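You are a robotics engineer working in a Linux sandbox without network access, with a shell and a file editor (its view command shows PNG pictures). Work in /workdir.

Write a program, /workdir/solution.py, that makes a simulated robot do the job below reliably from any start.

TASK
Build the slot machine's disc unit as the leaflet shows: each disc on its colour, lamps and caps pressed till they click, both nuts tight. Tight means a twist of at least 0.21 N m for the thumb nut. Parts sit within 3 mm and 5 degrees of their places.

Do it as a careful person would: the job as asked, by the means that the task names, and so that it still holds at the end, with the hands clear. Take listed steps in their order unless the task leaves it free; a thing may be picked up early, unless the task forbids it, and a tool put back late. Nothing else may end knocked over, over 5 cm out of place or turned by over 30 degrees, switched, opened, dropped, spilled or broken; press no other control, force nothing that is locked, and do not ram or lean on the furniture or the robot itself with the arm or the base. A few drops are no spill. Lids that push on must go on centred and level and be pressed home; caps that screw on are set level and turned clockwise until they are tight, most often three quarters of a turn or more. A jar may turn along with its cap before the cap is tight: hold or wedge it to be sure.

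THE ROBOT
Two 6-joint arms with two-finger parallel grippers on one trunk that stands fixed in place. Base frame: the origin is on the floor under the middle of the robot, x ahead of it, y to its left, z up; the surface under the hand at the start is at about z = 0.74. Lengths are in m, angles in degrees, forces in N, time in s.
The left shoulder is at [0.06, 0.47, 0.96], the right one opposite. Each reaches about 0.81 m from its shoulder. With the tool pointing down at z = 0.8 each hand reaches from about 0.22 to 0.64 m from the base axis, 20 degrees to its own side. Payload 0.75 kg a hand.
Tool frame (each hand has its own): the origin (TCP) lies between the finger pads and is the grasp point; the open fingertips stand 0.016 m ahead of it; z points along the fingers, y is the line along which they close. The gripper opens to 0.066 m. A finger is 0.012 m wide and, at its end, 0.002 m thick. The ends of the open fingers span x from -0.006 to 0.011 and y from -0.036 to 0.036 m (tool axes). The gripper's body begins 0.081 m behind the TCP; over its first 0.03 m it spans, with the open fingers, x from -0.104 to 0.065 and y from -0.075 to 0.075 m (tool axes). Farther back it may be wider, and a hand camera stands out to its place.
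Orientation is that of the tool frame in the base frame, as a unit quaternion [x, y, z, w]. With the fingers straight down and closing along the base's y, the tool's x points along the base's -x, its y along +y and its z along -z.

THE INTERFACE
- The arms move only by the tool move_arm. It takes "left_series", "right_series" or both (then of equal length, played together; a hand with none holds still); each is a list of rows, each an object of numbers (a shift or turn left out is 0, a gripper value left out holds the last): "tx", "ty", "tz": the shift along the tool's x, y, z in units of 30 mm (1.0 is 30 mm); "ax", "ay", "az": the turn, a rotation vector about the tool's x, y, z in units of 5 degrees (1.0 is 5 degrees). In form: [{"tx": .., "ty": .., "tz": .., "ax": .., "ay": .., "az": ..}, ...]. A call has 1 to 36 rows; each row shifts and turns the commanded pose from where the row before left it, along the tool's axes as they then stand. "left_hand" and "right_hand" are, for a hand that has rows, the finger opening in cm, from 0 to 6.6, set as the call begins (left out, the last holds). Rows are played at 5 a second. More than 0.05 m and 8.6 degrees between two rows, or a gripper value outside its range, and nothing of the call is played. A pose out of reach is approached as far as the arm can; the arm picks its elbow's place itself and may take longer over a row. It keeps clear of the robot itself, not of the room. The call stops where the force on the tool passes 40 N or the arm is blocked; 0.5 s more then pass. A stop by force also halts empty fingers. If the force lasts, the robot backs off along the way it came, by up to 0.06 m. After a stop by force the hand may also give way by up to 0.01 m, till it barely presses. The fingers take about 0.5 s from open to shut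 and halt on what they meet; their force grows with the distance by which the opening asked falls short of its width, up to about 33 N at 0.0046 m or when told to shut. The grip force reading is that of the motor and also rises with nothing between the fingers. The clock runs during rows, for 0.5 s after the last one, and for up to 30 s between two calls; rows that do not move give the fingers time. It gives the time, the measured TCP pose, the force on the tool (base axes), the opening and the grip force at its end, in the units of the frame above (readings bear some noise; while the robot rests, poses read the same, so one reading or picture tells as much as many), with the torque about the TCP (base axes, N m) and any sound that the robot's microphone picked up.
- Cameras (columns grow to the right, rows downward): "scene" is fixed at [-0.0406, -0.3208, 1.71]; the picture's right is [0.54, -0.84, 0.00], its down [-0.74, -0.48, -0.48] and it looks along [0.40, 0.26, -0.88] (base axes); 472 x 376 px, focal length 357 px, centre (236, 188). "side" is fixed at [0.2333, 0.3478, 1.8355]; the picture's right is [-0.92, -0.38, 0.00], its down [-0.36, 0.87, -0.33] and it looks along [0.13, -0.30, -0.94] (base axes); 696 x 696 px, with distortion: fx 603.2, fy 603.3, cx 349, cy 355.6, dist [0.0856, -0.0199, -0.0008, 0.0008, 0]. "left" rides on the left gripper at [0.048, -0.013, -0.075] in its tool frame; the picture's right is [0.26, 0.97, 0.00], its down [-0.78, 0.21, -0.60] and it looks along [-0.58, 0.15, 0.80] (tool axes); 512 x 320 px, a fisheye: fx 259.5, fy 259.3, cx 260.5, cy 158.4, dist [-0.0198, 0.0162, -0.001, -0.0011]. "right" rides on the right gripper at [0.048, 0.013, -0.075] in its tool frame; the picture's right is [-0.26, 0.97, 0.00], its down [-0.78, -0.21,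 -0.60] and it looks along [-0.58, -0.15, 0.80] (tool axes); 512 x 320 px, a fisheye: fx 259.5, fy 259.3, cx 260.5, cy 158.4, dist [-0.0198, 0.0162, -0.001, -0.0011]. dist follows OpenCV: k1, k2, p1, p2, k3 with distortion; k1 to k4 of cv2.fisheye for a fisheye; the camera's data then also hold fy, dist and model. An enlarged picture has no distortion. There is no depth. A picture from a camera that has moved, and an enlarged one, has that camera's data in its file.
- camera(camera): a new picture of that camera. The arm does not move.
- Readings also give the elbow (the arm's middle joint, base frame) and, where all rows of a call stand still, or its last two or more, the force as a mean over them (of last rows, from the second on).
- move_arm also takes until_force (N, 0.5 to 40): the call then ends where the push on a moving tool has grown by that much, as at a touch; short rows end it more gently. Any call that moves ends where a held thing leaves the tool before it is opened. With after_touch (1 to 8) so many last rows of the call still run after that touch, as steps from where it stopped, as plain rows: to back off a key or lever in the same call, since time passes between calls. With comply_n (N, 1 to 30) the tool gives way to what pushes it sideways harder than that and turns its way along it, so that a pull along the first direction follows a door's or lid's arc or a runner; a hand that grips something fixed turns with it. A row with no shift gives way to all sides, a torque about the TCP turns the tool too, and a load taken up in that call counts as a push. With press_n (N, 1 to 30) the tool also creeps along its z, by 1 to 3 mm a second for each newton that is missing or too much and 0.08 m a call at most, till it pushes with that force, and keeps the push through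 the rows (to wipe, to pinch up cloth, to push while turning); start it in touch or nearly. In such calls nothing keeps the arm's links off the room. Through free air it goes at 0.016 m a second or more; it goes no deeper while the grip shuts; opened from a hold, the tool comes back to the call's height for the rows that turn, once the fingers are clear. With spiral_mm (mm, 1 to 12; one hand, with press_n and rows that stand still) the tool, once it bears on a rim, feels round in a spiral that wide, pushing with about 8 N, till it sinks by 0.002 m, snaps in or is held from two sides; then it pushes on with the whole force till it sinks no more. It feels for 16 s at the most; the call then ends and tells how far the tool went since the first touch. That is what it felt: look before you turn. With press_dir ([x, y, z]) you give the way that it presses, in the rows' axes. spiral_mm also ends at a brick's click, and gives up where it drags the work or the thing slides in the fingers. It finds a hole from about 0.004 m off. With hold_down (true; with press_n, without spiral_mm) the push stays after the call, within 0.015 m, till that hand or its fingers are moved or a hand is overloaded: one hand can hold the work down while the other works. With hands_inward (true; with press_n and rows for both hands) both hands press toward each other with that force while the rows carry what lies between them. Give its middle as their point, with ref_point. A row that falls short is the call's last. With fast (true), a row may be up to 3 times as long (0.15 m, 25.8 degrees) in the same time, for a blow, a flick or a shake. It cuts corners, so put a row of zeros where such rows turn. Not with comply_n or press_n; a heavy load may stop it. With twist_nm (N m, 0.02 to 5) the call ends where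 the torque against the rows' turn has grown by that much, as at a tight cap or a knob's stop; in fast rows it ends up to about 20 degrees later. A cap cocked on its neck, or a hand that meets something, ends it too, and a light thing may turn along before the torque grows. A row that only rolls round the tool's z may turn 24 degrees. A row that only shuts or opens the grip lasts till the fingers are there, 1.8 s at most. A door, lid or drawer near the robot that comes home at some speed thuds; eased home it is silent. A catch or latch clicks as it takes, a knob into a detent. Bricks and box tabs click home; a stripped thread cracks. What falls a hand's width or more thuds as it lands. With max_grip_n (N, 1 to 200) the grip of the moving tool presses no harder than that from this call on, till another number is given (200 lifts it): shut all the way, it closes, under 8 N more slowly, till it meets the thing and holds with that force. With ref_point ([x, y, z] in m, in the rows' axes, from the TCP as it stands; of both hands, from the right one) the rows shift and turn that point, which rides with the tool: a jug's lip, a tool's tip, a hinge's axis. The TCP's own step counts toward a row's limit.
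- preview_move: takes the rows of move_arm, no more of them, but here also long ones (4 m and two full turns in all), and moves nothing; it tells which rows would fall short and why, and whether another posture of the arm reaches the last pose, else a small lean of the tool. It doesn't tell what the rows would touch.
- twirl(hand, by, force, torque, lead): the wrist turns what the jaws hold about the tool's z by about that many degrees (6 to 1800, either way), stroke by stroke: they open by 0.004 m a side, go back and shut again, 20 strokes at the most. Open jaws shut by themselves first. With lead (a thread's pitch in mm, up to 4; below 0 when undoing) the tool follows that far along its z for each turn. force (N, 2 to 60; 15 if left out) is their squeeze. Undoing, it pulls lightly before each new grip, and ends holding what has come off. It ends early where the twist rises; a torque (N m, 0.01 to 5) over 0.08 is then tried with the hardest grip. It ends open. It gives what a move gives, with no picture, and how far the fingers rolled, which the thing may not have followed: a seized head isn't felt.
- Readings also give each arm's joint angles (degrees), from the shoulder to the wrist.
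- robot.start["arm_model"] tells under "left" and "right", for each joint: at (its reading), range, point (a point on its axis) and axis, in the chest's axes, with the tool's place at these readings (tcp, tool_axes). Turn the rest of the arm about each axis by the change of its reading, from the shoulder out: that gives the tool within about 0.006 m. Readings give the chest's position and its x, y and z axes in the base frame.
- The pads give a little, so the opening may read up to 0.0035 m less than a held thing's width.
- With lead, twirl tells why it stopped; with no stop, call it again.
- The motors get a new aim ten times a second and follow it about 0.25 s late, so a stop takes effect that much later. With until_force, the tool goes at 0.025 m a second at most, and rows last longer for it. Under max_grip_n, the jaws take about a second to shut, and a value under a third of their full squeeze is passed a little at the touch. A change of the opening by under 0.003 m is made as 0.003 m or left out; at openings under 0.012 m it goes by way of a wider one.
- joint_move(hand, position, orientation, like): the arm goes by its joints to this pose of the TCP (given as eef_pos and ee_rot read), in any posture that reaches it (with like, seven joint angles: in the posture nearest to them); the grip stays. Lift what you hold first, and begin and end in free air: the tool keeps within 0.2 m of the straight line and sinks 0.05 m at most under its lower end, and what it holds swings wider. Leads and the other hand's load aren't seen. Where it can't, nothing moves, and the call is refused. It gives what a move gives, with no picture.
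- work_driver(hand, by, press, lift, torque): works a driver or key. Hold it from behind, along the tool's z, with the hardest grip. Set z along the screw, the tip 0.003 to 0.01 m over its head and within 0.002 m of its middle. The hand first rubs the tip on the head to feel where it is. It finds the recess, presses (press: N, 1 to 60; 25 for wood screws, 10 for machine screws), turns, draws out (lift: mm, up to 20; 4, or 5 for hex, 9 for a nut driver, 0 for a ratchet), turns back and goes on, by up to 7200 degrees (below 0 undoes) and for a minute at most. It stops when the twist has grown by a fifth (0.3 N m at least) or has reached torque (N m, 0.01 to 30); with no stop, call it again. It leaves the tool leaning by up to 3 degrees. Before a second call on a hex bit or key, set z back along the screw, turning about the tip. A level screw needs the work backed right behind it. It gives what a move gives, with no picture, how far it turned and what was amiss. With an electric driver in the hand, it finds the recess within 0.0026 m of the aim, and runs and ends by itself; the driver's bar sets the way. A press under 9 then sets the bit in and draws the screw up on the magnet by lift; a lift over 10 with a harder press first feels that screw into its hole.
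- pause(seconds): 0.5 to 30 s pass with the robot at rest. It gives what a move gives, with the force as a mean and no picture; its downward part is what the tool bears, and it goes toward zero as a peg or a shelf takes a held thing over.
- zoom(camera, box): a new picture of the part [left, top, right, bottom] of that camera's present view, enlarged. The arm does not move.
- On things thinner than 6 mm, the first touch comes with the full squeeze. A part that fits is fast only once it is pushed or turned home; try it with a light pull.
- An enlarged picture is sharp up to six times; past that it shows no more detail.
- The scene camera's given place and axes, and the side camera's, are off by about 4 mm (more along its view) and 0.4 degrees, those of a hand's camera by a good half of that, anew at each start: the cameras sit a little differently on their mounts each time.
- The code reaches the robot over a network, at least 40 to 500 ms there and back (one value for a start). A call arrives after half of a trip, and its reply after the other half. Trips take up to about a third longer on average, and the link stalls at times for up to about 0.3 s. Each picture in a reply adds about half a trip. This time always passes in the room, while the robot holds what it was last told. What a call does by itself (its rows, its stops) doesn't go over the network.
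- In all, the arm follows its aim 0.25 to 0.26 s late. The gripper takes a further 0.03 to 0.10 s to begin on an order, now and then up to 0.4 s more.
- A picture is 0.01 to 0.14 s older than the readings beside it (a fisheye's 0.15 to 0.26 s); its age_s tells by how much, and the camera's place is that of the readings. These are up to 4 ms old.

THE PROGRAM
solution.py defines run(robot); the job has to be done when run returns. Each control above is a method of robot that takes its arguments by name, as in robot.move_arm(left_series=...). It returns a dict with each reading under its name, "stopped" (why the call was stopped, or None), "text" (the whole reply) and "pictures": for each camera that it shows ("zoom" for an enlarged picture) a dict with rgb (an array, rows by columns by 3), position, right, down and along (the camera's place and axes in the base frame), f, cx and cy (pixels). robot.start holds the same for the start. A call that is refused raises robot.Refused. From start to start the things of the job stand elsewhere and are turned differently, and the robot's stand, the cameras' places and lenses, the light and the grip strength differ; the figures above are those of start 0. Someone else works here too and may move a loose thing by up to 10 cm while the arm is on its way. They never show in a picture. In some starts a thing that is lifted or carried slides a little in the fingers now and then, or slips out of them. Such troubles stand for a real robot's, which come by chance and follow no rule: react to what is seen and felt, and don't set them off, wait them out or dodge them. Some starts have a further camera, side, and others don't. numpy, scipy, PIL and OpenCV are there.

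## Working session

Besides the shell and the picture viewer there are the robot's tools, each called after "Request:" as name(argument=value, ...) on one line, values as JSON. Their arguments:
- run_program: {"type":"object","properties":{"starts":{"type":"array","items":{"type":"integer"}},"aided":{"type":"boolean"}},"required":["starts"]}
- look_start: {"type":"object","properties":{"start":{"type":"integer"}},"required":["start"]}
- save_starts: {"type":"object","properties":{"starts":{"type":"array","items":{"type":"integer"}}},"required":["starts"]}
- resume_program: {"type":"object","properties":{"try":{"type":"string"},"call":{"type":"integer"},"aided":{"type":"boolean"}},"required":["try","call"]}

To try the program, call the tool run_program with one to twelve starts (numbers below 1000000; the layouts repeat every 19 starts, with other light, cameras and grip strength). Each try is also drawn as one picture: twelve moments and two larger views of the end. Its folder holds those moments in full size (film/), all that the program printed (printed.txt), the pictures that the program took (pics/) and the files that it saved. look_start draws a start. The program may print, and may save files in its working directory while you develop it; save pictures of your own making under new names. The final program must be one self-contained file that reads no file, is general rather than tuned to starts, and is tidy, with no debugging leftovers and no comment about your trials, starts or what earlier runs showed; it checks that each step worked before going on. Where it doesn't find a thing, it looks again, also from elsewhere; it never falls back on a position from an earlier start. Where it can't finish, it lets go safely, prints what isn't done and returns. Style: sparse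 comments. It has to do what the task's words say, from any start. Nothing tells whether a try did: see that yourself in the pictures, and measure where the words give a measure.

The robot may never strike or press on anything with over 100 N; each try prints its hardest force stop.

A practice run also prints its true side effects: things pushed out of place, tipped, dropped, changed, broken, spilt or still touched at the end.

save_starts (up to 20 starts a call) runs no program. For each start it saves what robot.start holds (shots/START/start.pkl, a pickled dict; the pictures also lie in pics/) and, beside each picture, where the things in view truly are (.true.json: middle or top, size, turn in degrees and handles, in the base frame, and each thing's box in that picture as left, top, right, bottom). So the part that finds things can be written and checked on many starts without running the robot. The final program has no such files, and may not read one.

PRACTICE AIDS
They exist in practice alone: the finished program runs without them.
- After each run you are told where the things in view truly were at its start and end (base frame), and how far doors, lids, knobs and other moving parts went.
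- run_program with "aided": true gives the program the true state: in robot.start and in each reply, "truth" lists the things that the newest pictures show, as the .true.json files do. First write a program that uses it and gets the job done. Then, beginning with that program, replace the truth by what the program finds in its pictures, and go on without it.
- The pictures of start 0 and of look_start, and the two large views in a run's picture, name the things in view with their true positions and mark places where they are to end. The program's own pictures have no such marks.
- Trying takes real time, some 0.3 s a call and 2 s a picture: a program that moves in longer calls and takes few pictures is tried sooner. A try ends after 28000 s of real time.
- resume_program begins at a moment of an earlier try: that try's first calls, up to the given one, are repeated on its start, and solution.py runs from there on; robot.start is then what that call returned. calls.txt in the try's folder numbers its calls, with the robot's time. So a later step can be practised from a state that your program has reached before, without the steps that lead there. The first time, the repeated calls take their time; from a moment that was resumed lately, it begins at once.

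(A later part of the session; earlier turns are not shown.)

```bash
cd /workdir && wc -l src/*.py tools/*.py && cat src/1_geom.py src/2_vision.py
```

```text
  105 src/1_geom.py
  259 src/2_vision.py
  171 src/3_world.py
  202 src/4_arm.py
   46 src/dev.py
   93 src/fit0.py
   37 src/kin0.py
   32 src/vis0.py
   54 tools/cal.py
   14 tools/common.py
   69 tools/exp1.py
   29 tools/exp2.py
   28 tools/exp3.py
   38 tools/exp4.py
  131 tools/exp5.py
   28 tools/lag.py
    3 tools/modes.py
 1339 total
"""Builds the slot machine's disc unit: lamps, discs, hub caps, spacers, window bar, thumb nuts.

Outlines of the parts are fitted to the pictures. One Kalman filter takes these fits and
estimates the places of the parts together with the errors of the arms and cameras.
"""
from itertools import product
from types import SimpleNamespace

import cv2
import numpy as np
from numpy.linalg import inv, norm
from scipy.spatial import ConvexHull
from scipy.spatial.transform import Rotation

MM, DEG = 1e-3, np.pi / 180
UP = np.array([0., 0., 1.])


class Failed(Exception):
    pass


# ---------------------------------------------------------------- geometry

def ry(a):
    c, s = np.cos(a), np.sin(a)
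    return np.array([[c, 0, s], [0, 1, 0], [-s, 0, c]])


def rz(a):
    c, s = np.cos(a), np.sin(a)
    return np.array([[c, -s, 0], [s, c, 0], [0, 0, 1]])


def pose(R=None, p=(0, 0, 0)):
    T = np.eye(4)
    T[:3, 3] = p
    if R is not None:
        T[:3, :3] = R
    return T


def turn(v):
    return cv2.Rodrigues(np.array(v, float))[0]


def rotvec(R):
    return Rotation.from_matrix(R).as_rotvec()


def move(x):
    return pose(turn(x[3:6]), x[:3])


def twist(T):
    return np.r_[T[:3, 3], rotvec(T[:3, :3])]


def apply(T, points):
    return np.asarray(points) @ T[:3, :3].T + T[:3, 3]


def raised(T, by):
    return pose(p=UP * by) @ T


def blend(A, B, share):
    return A @ move(twist(inv(A) @ B) * share)


def unit(v):
    return v / (norm(v, axis=-1, keepdims=True) + 1e-12)


def wrap(a):
    return (a + np.pi) % (2 * np.pi) - np.pi


def heading(v):
    return np.arctan2(v[1], v[0])


def lean(T):
    return np.arccos(np.clip(T[2, 2], -1, 1))


def swing(a, b):
    """The least rotation that takes direction a to direction b."""
    axis = np.cross(a, b)
    return turn(unit(axis) * np.arctan2(norm(axis), a @ b))


def adjoint(T):
    R = T[:3, :3]
    return np.block([[R, np.cross(T[:3, 3], R.T).T], [np.zeros((3, 3)), R]])


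def sigmas(mm, deg):
    return np.r_[np.ones(3) * mm * MM, np.ones(3) * deg * DEG]


def spread(mm, deg):
    return np.diag(sigmas(mm, deg) ** 2)


# ---------------------------------------------------------------- shapes (mm)

class Shape:
    """Edges and solids of a thing. An edge's tone is +1 where it is brighter outside."""

    def __init__(self):
        self.curves, self.rods, self.boxes = [], [], []

    @staticmethod
    def _segment(a, b, tone=0):
        a, b = np.array(a, float), np.array(b, float)
        n = int(np.clip(norm(b - a), 8, 90))
        t = (np.arange(n)[:, None] + .5) / n
        return (a + t * (b - a)) * MM, np.tile(unit(b - a), (n, 1)), tone

    def line(self, a, b, tone=0):
        self.curves.append(self._segment(a, b, tone))
        return self

    def circle(self, x, y, z, r, tone=0):
        a = np.linspace(0, 2 * np.pi, int(np.clip(r * 8, 12, 160)), endpoint=False)
        c, s = np.cos(a), np.sin(a)
        self.curves.append((np.c_[x + r * c, y + r * s, z + 0 * a] * MM, np.c_[-s, c, 0 * a], tone))
        return self

    def rect(self, x, y, z, a, b):
        corners = [(x - a, y - b, z), (x + a, y - b, z), (x + a, y + b, z), (x - a, y + b, z)]
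        for i in range(4):
            self.line(corners[i - 1], corners[i])
        return self

    def rod(self, x, y, r, z0, z1, outlined=True):
        self.rods.append((x, y, r, z0, z1, outlined))
        return self

    def peg(self, x, y, z0, top, chamfer):
        self.rod(x, y, 3.97, z0, top - chamfer).circle(x, y, top - chamfer, 3.97)
        return self.circle(x, y, top, 3.97 - chamfer)

    def box(self, low, high):
        self.boxes.append((np.array(low), np.array(high)))
        return self

    def edges(self, eye):
        curves = list(self.curves)
        for x, y, r, z0, z1, outlined in self.rods:
            d = eye[:2] / MM - (x, y)
            if outlined and norm(d) > 1.3 * r:
                for sign in (1, -1):
                    a = heading(d) + sign * np.arccos(r / norm(d))
                    p = (x + r * np.cos(a), y + r * np.sin(a))
                    curves.append(self._segment((*p, z0), (*p, z1)))
        points, tangents, tones = zip(*curves)
        group = np.repeat(np.arange(len(curves)), [len(p) for p in points])
        return np.vstack(points), np.vstack(tangents), np.array(tones)[group], group

    def hides(self, eye, points, grow=-.08):
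        P = points / MM
        D = eye / MM - P
        D[np.abs(D) < 1e-9] = 1e-9
        hidden = np.zeros(len(P), bool)
        a = (D[:, :2] ** 2).sum(1)
        for x, y, r, z0, z1, _ in self.rods:
            o = P[:, :2] - (x, y)
            b = (o * D[:, :2]).sum(1)
            h = b * b - a * ((o * o).sum(1) - (r + grow) ** 2)
            root = np.sqrt(np.maximum(h, 0))
            t0, t1 = np.sort([(z0 - grow - P[:, 2]) / D[:, 2], (z1 + grow - P[:, 2]) / D[:, 2]], 0)
            hidden |= (np.maximum((-b - root) / a, t0).clip(0) < np.minimum((root - b) / a, t1).clip(max=1))
        for low, high in self.boxes:
            t0, t1 = np.sort([(low - grow - P) / D, (high + grow - P) / D], 0)
            hidden |= t0.max(1).clip(0) < t1.min(1).clip(max=1)
        return hidden


TABLE_Z, TRAY_Z, REST_Z, PLATE_Z = .74, .744, .754, .772
AXLE_X = {'red': -110, 'green': 0, 'blue': 110}
AXLE_Y, PIN_Y, STUD_X = 2.65, -31.35, 185
AXLE_TOP, PIN_TOP, STUD_TOP, COLLAR_TOP, PAD_TOP = 50.3, 9.8, 46.6, 10.55, 1.2


def chassis_shape():
    shape = Shape().rect(0, 0, 0, 199.6, 64.9).box((-199, -64, -8), (199, 64, -1))
    for x in AXLE_X.values():
        shape.circle(x, AXLE_Y, .74, 14.54).circle(x, AXLE_Y, COLLAR_TOP, 7.93)
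        shape.rod(x, AXLE_Y, 7.93, 0, COLLAR_TOP).peg(x, AXLE_Y, COLLAR_TOP, AXLE_TOP, 1.2)
        shape.rect(x, PIN_Y, PAD_TOP, 15.15, 10.11).peg(x, PIN_Y, PAD_TOP, PIN_TOP, 1.2)
        for dx, dy in product((-15.51, 15.51), repeat=2):
            shape.circle(x + dx, AXLE_Y + dy, .8, 2.96)
    for x in (-STUD_X, STUD_X):
        shape.peg(x, PIN_Y, 0, STUD_TOP, 1)
    return shape


def disc_shape():
    shape = Shape().circle(0, 0, 14.7, 47.28, 1).circle(0, 0, 14.7, 48.2, -1).circle(0, 0, 14.7, 50)
    shape.rod(0, 0, 50, 10, 14.7, False).rod(0, 0, 12.02, 14.7, 30).circle(0, 0, 14.7, 12.02)
    return shape.circle(0, 0, 30, 12.02).circle(0, 0, 30, 4.28)


def bar_shape():
    shape = Shape().rect(0, 0, 6, 200, 17.97).rect(0, 0, 0, 200, 17.97)
    for x, r in ((-STUD_X, 4.77), (-110, 12.4), (0, 12.4), (110, 12.4), (STUD_X, 4.77)):
        shape.circle(x, 0, 6, r)
    return shape.box((-200, -17.97, 0), (200, 17.97, 6))


def tube_shape(r, wall, top_r, top):
    return Shape().circle(0, 0, 0, r).rod(0, 0, r, 0, wall).circle(0, 0, top, top_r)


def finger_shape(opening):
    shape = Shape()
    for sign in (1, -1):
        def at(x, y, z):
            return x, sign * (opening / MM / 2 + y), z
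        shape.line(at(12.25, 11.6, -4), at(8.25, 2.8, 16), sign)
        shape.line(at(8.25, -.1, 16), at(-1.35, -.1, 16), sign)
        shape.line(at(-1.35, -.1, 16), at(-8.6, 1.9, -4), sign)
    return shape


FINGER_SOLIDS = [ConvexHull(np.array(corners) * MM).equations for corners in (
    [(8.3, 0, 16), (-1.4, 0, 16), (8.3, 2.8, 16), (-1.4, 2.8, 16), (12.3, 11.6, -4),
     (24.4, 13, -40), (29, 5.5, -42), (-22, 5.7, -42), (-17, 13, -40)],
    [(27, 5, -41), (32, 4.5, -49), (32, 23, -47), (26, 29, -59), (30, 5, -70), (25, 35, -75),
     (-22, 5.7, -42), (-30, 7, -70), (-20, 30, -60)])]

# width: between the fingers; hold: height of the grip over the foot; size: what tells its distance
KINDS = {name: SimpleNamespace(name=name, shape=shape, radius=radius * MM, height=height * MM,
                               width=width * MM, hold=hold * MM, size=size * MM)
         for name, shape, radius, height, width, hold, size in (
    ('chassis', chassis_shape(), 210, 50, 0, 0, 60),
    ('lamp', tube_shape(7.5, 14.3, 6, 16.7), 7.5, 18, 15, 11, 7),
    ('disc', disc_shape(), 50, 30, 24, 23.5, 30),
    ('cap', tube_shape(8.47, 14.05, 8.47, 14.05), 8.5, 16, 17, 9.5, 7),
    ('spacer', tube_shape(8.98, 28.05, 8.98, 28.05).circle(0, 0, 28.05, 4.4), 9, 28, 18, 19, 9),
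    ('bar', bar_shape(), 200, 6, 36, 3, 15),
    ('nut', Shape().circle(0, 0, 14.6, 13.1).circle(0, 0, 14.6, 4.33).rod(0, 0, 13, 0, 14.6, False),
     14, 15, 28, 8, 10))}


# ---------------------------------------------------------------- pictures

class View:
    def __init__(self, camera, picture):
        self.camera, self.rgb = camera, picture['rgb']
        self.f = np.array([picture['f'], picture.get('fy', picture['f'])])
        self.centre = np.array([picture['cx'], picture['cy']]) - .5
        self.model, self.dist = picture.get('model'), picture.get('dist')
        axes = np.column_stack([picture['right'], picture['down'], picture['along']])
        self.read = pose(turn(rotvec(axes)), picture['position'])
        self.image = cv2.GaussianBlur(self.rgb.astype(np.float32), (0, 0), .7)
        self.size = np.array(self.rgb.shape[1::-1])

    def pose(self):
        return self.camera.eye(self.read)

    def project(self, P):
        if self.model == 'fisheye':
            r = np.hypot(P[..., 0], P[..., 1]) + 1e-12
            t = np.arctan2(r, P[..., 2])
            xy = P[..., :2] * (t * np.polyval([*self.dist[::-1], 1], t * t) / r)[..., None]
        else:
            xy = P[..., :2] / np.maximum(P[..., 2:], 1e-3)
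            if self.dist is not None:
                q = (xy ** 2).sum(-1, keepdims=True).clip(max=1.5)
                xy = xy * (1 + q * (self.dist[0] + q * self.dist[1]))
        return xy * self.f + self.centre

    def pixels(self, points):
        return self.project(apply(inv(self.pose()), points))

    def inside(self, uv, margin=3):
        return ((uv > margin) & (uv < self.size - 1 - margin)).all(-1)

    def sample(self, uv, how=cv2.INTER_LINEAR):
        uv = uv.astype(np.float32)
        return cv2.remap(self.image, uv[..., 0], uv[..., 1], how, borderMode=cv2.BORDER_REPLICATE)


def visible_edges(view, shape, M, blocked):
    eye = inv(M)[:3, 3]
    P, D, tone, group = shape.edges(eye)
    seen = apply(M, P)
    uv = view.project(seen)
    i = np.flatnonzero((seen[:, 2] > .01) & view.inside(uv))
    i = i[np.unique(np.c_[group[i], uv[i] // 4] @ (1e6, 1e3, 1), return_index=True)[1]]
    i = i[~shape.hides(eye, P[i])]
    if blocked and len(i):
        i = i[~blocked(seen[i])]
    along = unit(view.project(apply(M, P[i] + D[i] * 1e-4)) - uv[i])
    return P[i], uv[i], np.c_[-along[:, 1], along[:, 0]], tone[i], group[i]


def nearest_edges(view, uv, normal, tone, reach):
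    """Offset along each normal to the most likely edge, and how clear that edge is."""
    t = np.arange(-reach - 1, reach + 1.01, .5)
    across = uv[:, None] + t[:, None] * normal[:, None]
    along = np.c_[-normal[:, 1], normal[:, 0]][:, None]
    profile = sum(view.sample(across + k * along, cv2.INTER_CUBIC) for k in (-1.5, 0, 1.5)) / 3
    change = profile[:, 2:] - profile[:, :-2]
    grey = change.mean(2)
    slope = np.sqrt(grey ** 2 + 2 * change.var(2))
    mid = slope[:, 1:-1]
    strength = mid / (1 + .012 * profile[:, 2:-2].mean(2))
    peak = (mid > slope[:, :-2]) & (mid >= slope[:, 2:]) & (strength > 1)
    peak &= grey[:, 1:-1] * tone[:, None] >= 0
    score = peak * np.sqrt(np.abs(strength)) * np.exp(-1.5 * (t[2:-2] / reach) ** 2)
    k, row = score.argmax(1), np.arange(len(uv))
    a, b, c = slope[row, k], slope[row, k + 1], slope[row, k + 2]
    offset = t[k + 2] + .25 * np.clip((a - c) / np.minimum(a - 2 * b + c, -1e-6), -1, 1)
    return offset, (score[row, k] > 0) * np.minimum(strength[row, k] / 4, 1)


def best_shift(view, uv, normal, reach):
    """The shift in the picture that lays the outline best onto edges of its own direction."""
    if not hasattr(view, 'grain'):
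        smooth = cv2.GaussianBlur(view.image, (0, 0), 1.2)
        gx, gy = (cv2.Sobel(smooth, cv2.CV_32F, *d, scale=1 / 8) for d in ((1, 0), (0, 1)))
        xx, xy, yy = (gx * gx).mean(2), (gx * gy).mean(2), (gy * gy).mean(2)
        total = xx + yy + (1.5 + .015 * smooth.mean(2)) ** 2
        view.grain = (xx - yy) / total, 2 * xy / total
    A, B = (np.pad(g, reach) for g in view.grain)
    n, total = 2 * reach + 1, 0
    for (u, v), (x, y) in zip(np.rint(uv).astype(int), normal.tolist()):
        total = total + A[v:v + n, u:u + n] * (x * x - y * y) + B[v:v + n, u:u + n] * (2 * x * y)
    far = np.linspace(-1, 1, n) ** 2
    v, u = np.unravel_index((total * (1 - .1 * (far[:, None] + far))).argmax(), (n, n))
    return np.array([u, v]) - reach


def fit_outline(view, shape, M0, cov, blocked=None, search=0, start=np.zeros(6)):
    """Fits the pose M0 @ move(x) of a shape in the camera; x has the prior covariance cov."""
    x, prior = start, inv(cov)
    for step, reach in enumerate((12, 8, 6, 4, 3, 2.5) if search else (6, 4, 3, 2.5)):
        P, uv, normal, tone, group = visible_edges(view, shape, M0 @ move(x), blocked)
        if len(P) < 12:
            return SimpleNamespace(score=0, count=0, total=len(P))
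        if search and not step:
            uv = uv + best_shift(view, uv, normal, int(search))
        miss, clear = nearest_edges(view, uv, normal, tone, reach)
        goal = uv + miss[:, None] * normal
        soft = reach / 3.5
        trust = clear / (1 + np.bincount(group, clear)[group] / 15) * min(1, (.7 / soft) ** 2) / .4 ** 2
        for _ in range(4):
            at = view.project(apply(M0 @ move(x), P))
            J = np.column_stack([((view.project(apply(M0 @ move(x + e * 1e-6), P)) - at) * normal).sum(1)
                                 for e in np.eye(6)]) / 1e-6
            weight = trust / (1 + (miss / soft) ** 2) ** 2
            info = J.T @ (J * weight[:, None]) + prior
            miss = ((goal - at) * normal).sum(1)
            dx = np.linalg.solve(info, J.T @ (weight * miss) - prior @ x)
            x, miss = x + dx, miss - J @ dx
    good = (clear > .35) & (np.abs(miss) < 1)
    return SimpleNamespace(x=x, M=M0 @ move(x), cov=inv(info), score=good.mean(), count=good.sum(),
                           total=len(P), surprise=np.sqrt(x @ prior @ x), uv=at, good=good)
```

```bash
cd /workdir && cat src/3_world.py src/4_arm.py
```

```text
# ---------------------------------------------------------------- what is where

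class World:
    """The robot's latest readings and a Kalman filter over arms, cameras and things."""

    def __init__(self, robot):
        self.robot, self.reading = robot, robot.start
        self.x, self.P = np.zeros(0), np.zeros((0, 0))
        self.things, self.clicks = [], 0

    def do(self, control, **arguments):
        self.reading = getattr(self.robot, control)(**arguments)
        self.clicks += 'click' in self.reading['text']
        return self.reading

    def slots(self, sigma):
        first = len(self.x)
        self.x = np.r_[self.x, np.zeros(len(sigma))]
        self.P = np.pad(self.P, (0, len(sigma)))
        self.P[first:, first:] = np.diag(np.square(sigma))
        return list(range(first, len(self.x)))

    def loosen(self, slots, sigma):
        self.P[slots, slots] += np.square(sigma)

    def sensitivity(self, function, slots):
        """The pose that function gives, and how it changes with the filter's state."""
        T = function()
        H, back = np.zeros((6, len(self.x))), inv(T)
        for i in set(slots):
            self.x[i] += 1e-6
            D = back @ function()
            self.x[i] -= 1e-6
            H[:, i] = D[(0, 1, 2, 2, 0, 1), (3, 3, 3, 1, 2, 0)] / 1e-6
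        return T, H

    def blocker(self, view, but=None):
        eye = view.pose()
        others = [(t.kind.shape, inv(t.pose()) @ eye) for t in self.things if t is not but]

        def blocked(points):
            hidden = view.camera.hides(points)
            for shape, T in others:
                hidden |= shape.hides(T[:3, 3], apply(T, points), .25)
            return hidden
        return blocked

    def match(self, view, thing, doubt=None, blocked=True):
        """Fits a thing to a picture; doubt is how far it may have moved unseen."""
        M0, H = self.sensitivity(lambda: inv(view.pose()) @ thing.pose(), view.camera.slots + thing.chain())
        A = adjoint(inv(M0))
        slop = A @ spread(*view.camera.slop) @ A.T
        P = visible_edges(view, thing.kind.shape, M0, None)[0]
        if len(P) < 12:
            return SimpleNamespace(score=0, count=0, total=0)
        sight = P.mean(0) - inv(M0)[:3, 3]
        slop[:3, :3] += np.outer(sight, sight) * (.2 * norm(sight) / view.f[0] / thing.kind.size) ** 2
        doubt = np.zeros(6) if doubt is None else doubt
        S = H @ self.P @ H.T + slop + np.diag(doubt ** 2)
        at = view.project(apply(M0, P))
        J = np.stack([view.project(apply(M0 @ move(e * 1e-6), P)) - at for e in np.eye(6)], -1) / 1e-6
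        root = np.linalg.cholesky(S)
        shift = norm(J.mean(0) @ root, 2)
        # A shift is found by search; other large changes of the outline get starts of their own.
        _, size, ways = np.linalg.svd((J - J.mean(0)).reshape(-1, 6) @ root / np.sqrt(len(P)), False)
        starts = [np.zeros(6)] + [sign * root @ way for way in ways[size > 3][:3] for sign in (1.2, -1.2)]
        search = min(3.5 * shift, 110) if shift > 2 else 0
        hidden = self.blocker(view, thing) if blocked else None
        best = None
        for start in starts:
            fit = fit_outline(view, thing.kind.shape, M0, S, hidden, search, start)
            if best is None or fit.score * fit.count > best.score * best.count:
                best = fit
            if best.score > .85 and best.count > 40:
                break
        vars(best).update(view=view, thing=thing, M0=M0, H=H, S=S, slop=slop, doubt=doubt)
        return best

    def accept(self, fit):
        self.loosen(fit.thing.slots, fit.doubt)
        gain = self.P @ fit.H.T @ inv(fit.S)
        wanted = fit.x - fit.slop @ np.linalg.solve(fit.S, fit.x)
        self.x += gain @ fit.x
        for _ in range(2):
            self.x += gain @ (wanted - twist(inv(fit.view.pose() @ fit.M0) @ fit.thing.pose()))
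        self.P -= gain @ (fit.S - fit.cov) @ gain.T
        self.P = (self.P + self.P.T) / 2
        for thing in self.things:
            thing.fold()

    def see(self, view, thing, doubt=None, score=.6, count=25, blocked=True):
        fit = self.match(view, thing, doubt, blocked)
        found = fit.score >= score and fit.count >= count and fit.surprise < 7
        if found:
            self.accept(fit)
        return found


class Thing:
    """A rigid thing that stands in the room, or rides on a parent: a hand or the chassis."""

    def __init__(self, world, kind, T, sigma, parent=None, colour=None):
        self.world, self.kind, self.T, self.parent, self.colour = world, kind, T, parent, colour
        self.slots = world.slots(sigma)

    def __str__(self):
        return f'{self.colour} {self.kind.name}' if self.colour else self.kind.name

    def local(self):
        return self.T @ move(self.world.x[self.slots])

    def pose(self):
        return self.parent.pose() @ self.local() if self.parent else self.local()

    def place(self):
        return self.pose()[:3, 3]

    def chain(self):
        return self.slots + (self.parent.chain() if self.parent else [])

    def fold(self):
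        self.T = self.local()
        self.world.x[self.slots] = 0

    def reset(self, T, sigma, parent=None):
        world = self.world
        self.T, self.parent = T, parent
        world.x[self.slots] = world.P[self.slots] = world.P[:, self.slots] = 0
        world.loosen(self.slots, sigma)

    def attach(self, parent, sigma):
        world = self.world
        T, H = world.sensitivity(lambda: inv(parent.pose()) @ self.pose() if parent else self.pose(),
                                 self.chain() + (parent.chain() if parent else []))
        F = np.eye(len(world.x))
        F[self.slots] = H
        world.P = F @ world.P @ F.T
        self.T, self.parent = T, parent
        world.x[self.slots] = 0
        world.loosen(self.slots, sigma)


class Camera:
    slop = .3, .03

    def __init__(self, world, name, sigma=sigmas((4, 4, 8), .4)):
        self.world, self.name = world, name
        self.slots = world.slots(sigma)
        pictures = world.robot.start['pictures']
        if name not in pictures:
            pictures = world.robot.camera(camera=name)['pictures']
        self.lens = View(self, pictures[name])

    def eye(self, read=None):
        return self.lens.read @ move(self.world.x[self.slots])

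    def hides(self, points):
        return np.zeros(len(points), bool)

    def zoom(self, middle, side):
        side = int(min(side, *self.lens.size))
        left, top = np.clip(np.asarray(middle) - side / 2, 0, self.lens.size - side).astype(int).tolist()
        reply = self.world.robot.zoom(camera=self.name, box=[left, top, left + side, top + side])
        return View(self, reply['pictures']['zoom'])

    def look_at(self, point, radius):
        p = apply(inv(self.eye()), point)
        side = 2 * self.lens.f[0] * np.arctan(radius / norm(p))
        return self.zoom(self.lens.project(p), max(side, self.lens.size.max() / 6))


# ---------------------------------------------------------------- arms

UPPER, CROOK, FORE, HAND = np.hypot(.3, .06), np.arctan2(.06, .3), .3, .2
PAD = np.array([3.5, 0, 11.5]) * MM
CLEAR_Z = .89
MIRROR = np.array([-1, 1, 1, -1, 1, -1])
WAY = np.array([1, 1, 1, 1, -1, 1])
RUN_UP = np.array([1.1, 2.2, 1.8, .8, .3, 1]) * DEG * WAY


def forward(q):
    """Tool pose, from the shoulder, for six joint angles."""
    R = rz(q[0]) @ ry(q[1])
    elbow = R @ (.06, 0, .3)
    R = R @ ry(q[2])
    wrist = elbow + R[:, 2] * FORE
    R = R @ rz(q[3]) @ ry(q[4]) @ rz(q[5])
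    return pose(R, wrist + R[:, 2] * HAND)


def inverse(T):
    wrist = T[:3, 3] - T[:3, 2] * HAND
    bend = np.arccos(np.clip((wrist @ wrist - UPPER ** 2 - FORE ** 2) / (2 * UPPER * FORE), -1, .999))
    q0 = heading(wrist)
    q1 = (np.arctan2(norm(wrist[:2]), wrist[2]) - CROOK
          - np.arctan2(FORE * np.sin(bend), UPPER + FORE * np.cos(bend)))
    M = (rz(q0) @ ry(q1 + bend + CROOK)).T @ T[:3, :3]
    return np.array([q0, q1, bend + CROOK, heading(M[:, 2]), lean(M), np.arctan2(M[2, 1], -M[2, 0])])


def tool_at(point, yaw, tilt=0., pad=PAD):
    """Tool pose with the pads at point; by tilt the fingers point from straight down toward yaw."""
    R = rz(yaw) @ ry(np.pi - tilt)
    return pose(R, point - R @ pad)


def rows_between(A, B, n=None):
    x = twist(inv(A) @ B)
    n = n or int(max(norm(x[:3]) / .04, norm(x[3:]) / (8 * DEG))) + 1
    return [dict(zip(('tx', 'ty', 'tz', 'ax', 'ay', 'az'),
                     np.r_[turn(-x[3:] * i / n) @ x[:3] / n / .03, x[3:] / n / (5 * DEG)].tolist()))
            for i in range(n)]


def play(aims, rest=1, **options):
    """Sends each arm through its list of joint commands, all arms in step."""
    world = next(iter(aims)).world
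    rows = {arm: [] for arm in aims}
    for step in zip(*aims.values()):
        n = max(len(rows_between(forward(arm.aim), forward(q))) for arm, q in zip(aims, step))
        for arm, q in zip(aims, step):
            rows[arm] += rows_between(forward(arm.aim), forward(q), n)
            arm.aim = q
    for first in range(0, max(map(len, rows.values())) + rest, 36):
        series = {arm.name + '_series': (rows[arm] + [{}] * rest)[first:first + 36] for arm in aims}
        reply = world.do('move_arm', **series, **options)
        if reply['stopped'] or 'out of reach' in reply['text']:
            for arm in aims:
                arm.relax()
            return False
    return True


def glide(aims, n):
    """A short move that ends softly."""
    if len(aims) == 1:
        return all(arm.jump(q) for arm, q in aims.items())
    shares = (1 - np.cos(np.linspace(0, np.pi, n + 1)[1:])) / 2
    return play({arm: [arm.aim + (q - arm.aim) * s for s in shares] for arm, q in aims.items()}, 0)


def approach(goals, rise, tolerance, tries=5):
    """Comes down on goals {arm: (pose, point of the tool)} till each point is near enough.

    The joints stick, and jump when nudged. So each try takes a run-up, always from the same side.
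    """
    for i in range(tries):
        over = {arm: arm.lead(arm.solve(raised(T, rise)), WAY) for arm, (T, _) in goals.items()}
        glide({arm: q - RUN_UP for arm, q in over.items()}, 3)
        glide(over, 4)
        glide({arm: arm.lead(arm.solve(T), WAY) for arm, (T, _) in goals.items()}, 5)
        for arm, (T, _) in goals.items():
            arm.trail += np.clip(arm.solve(T) - arm.joints(), -.6 * DEG, .6 * DEG) / (1.4 + .6 * i)
        if all(arm.miss(*goal) < tolerance * (1 + .15 * i) for arm, goal in goals.items()):
            return True
    return False


def sink(depths):
    return glide({arm: arm.aim + arm.solve(raised(arm.pose(), -depth)) - arm.joints()
                  for arm, depth in depths.items()}, 4)


class Arm(Camera):
    """An arm with its hand camera. Poses are true ones unless they are called commands."""
    slop = .15, .05

    def __init__(self, world, name):
        super().__init__(world, name, np.r_[sigmas(2.5, .25), np.array([1, .6, .6, 3, 2, 3]) * DEG,
                                            sigmas((2.5, 2.5, 4), .25)])
        self.sign = 1 if name == 'left' else -1
        self.shoulder = np.array([.06, .47 * self.sign, .96])
        side = self.sign
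        self.seat = pose(turn(rotvec([[.256 * side, -.7756, -.577], [.9667, .2054 * side, .1527 * side],
                                      [0, -.5968, .8023]])), (.0473, -.0126 * side, -.0752))
        self.aim, self.trail = None, np.zeros(6)
        self.fingers = Thing(world, SimpleNamespace(name='fingers', size=.03), pose(), sigmas(.05, .02), self)

    def __getitem__(self, key):
        return np.array(self.world.reading[f'{self.name}_{key}'])

    def chain(self):
        return self.slots

    def joints(self):
        if getattr(self, 'parsed', None) is not self.world.reading:
            self.parsed = self.world.reading
            self.q = inverse(pose(Rotation.from_quat(self['ee_rot']).as_matrix(), self['eef_pos'] - self.shoulder))
        return self.q

    def base(self):
        return pose(p=self.shoulder) @ move(self.world.x[self.slots[:6]])

    def pose(self, q=None):
        return self.base() @ forward((self.joints() if q is None else q) + self.world.x[self.slots[6:12]])

    def solve(self, T):
        return inverse(inv(self.base()) @ T) - self.world.x[self.slots[6:12]]

    def mount(self):
        return self.seat @ move(self.world.x[self.slots[12:]])

    def eye(self, read=None):
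        q = None if read is None else inverse(pose(p=-self.shoulder) @ read @ inv(self.seat))
        return self.pose(q) @ self.mount()

    def hides(self, points):
        hidden = np.zeros(len(points), bool)
        for sign, faces in product((1, -1), FINGER_SOLIDS):
            T = pose(np.diag([1, sign, 1]), (0, -self['grip_width'] / 2, 0)) @ self.mount()
            here = apply(T, points) @ faces[:, :3].T + faces[:, 3] - .6 * MM
            there = faces[:, :3] @ T[:3, 3] + faces[:, 3] - .6 * MM
            t = here / (here - there + 1e-15)
            hidden |= np.where(here > there, t, 0).max(1).clip(0) < np.where(here > there, 1, t).min(1).clip(max=1)
        return hidden

    def stretch(self, T):
        return norm(apply(T, (0, 0, -HAND)) - self.base()[:3, 3])

    def bearing(self, point):
        return heading(point - self.shoulder)

    def miss(self, T, point):
        return norm((apply(T, point) - apply(self.pose(), point)) * (1, 1, .4))

    def lead(self, q, way):
        """The command under which the joints, turning that way, get to q."""
        reach = norm(forward(q)[:2, 3])
        sag = np.array([0, -2.4 * reach, -.45, 0, 0, 0])
        friction = np.array([.27, .3 + .95 * reach, .45, .1, .1, .18])
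        return q + (sag + friction * way) * DEG + self.trail

    def jump(self, q):
        self.aim, T = q, forward(q)
        like = np.insert(q * (MIRROR if self.sign > 0 else 1) / DEG, 2, 0)
        return not self.world.do('joint_move', hand=self.name, position=(T[:3, 3] + self.shoulder).tolist(),
                                 orientation=Rotation.from_matrix(T[:3, :3]).as_quat().tolist(),
                                 like=like.tolist())['stopped']

    def relax(self):
        self.jump(self.lead(self.joints(), 0))

    def path(self, poses):
        qs = np.array([self.joints()] + [self.solve(T) for T in poses])
        ways = np.clip(np.diff(qs, axis=0) / (.3 * DEG), -1, 1)
        return [self.lead(qs[0], ways[0])] + [self.lead(q, way) for q, way in zip(qs[1:], ways)]

    def go(self, *poses, opening=None):
        options = {} if opening is None else {self.name + '_hand': min(opening * 100, 6.6)}
        return play({self: self.path(poses)}, **options)

    def aloft(self, T):
        T = raised(T, max(0, CLEAR_Z - T[2, 3]))
        inward = unit((self.shoulder - T[:3, 3]) * (1, 1, 0))
        return pose(p=inward * max(0, self.stretch(T) - .59)) @ T

    def travel(self, T, opening=None):
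        """Up, over everything on the table, and down to T."""
        A, B = self.aloft(self.pose()), self.aloft(T)
        if norm((A - B)[:2, 3]) < .015 and norm(twist(inv(A) @ B)[3:]) < .2:
            return self.go(T, opening=opening)
        qa, qb = self.solve(A), self.solve(B)
        n = int(max(norm((A - B)[:3, 3]) / .035, np.abs(qa - qb).max() / (7 * DEG))) + 1
        return self.go(*[self.aloft(self.pose(q)) for q in np.linspace(qa, qb, n + 1)], T, opening=opening)

    def grip(self, opening, force=200, rest=4):
        return play({self: []}, rest, max_grip_n=force, **{self.name + '_hand': min(opening * 100, 6.6)})

    def glance(self, side=260):
        return self.zoom((self.lens.centre[0], 0), side)
```

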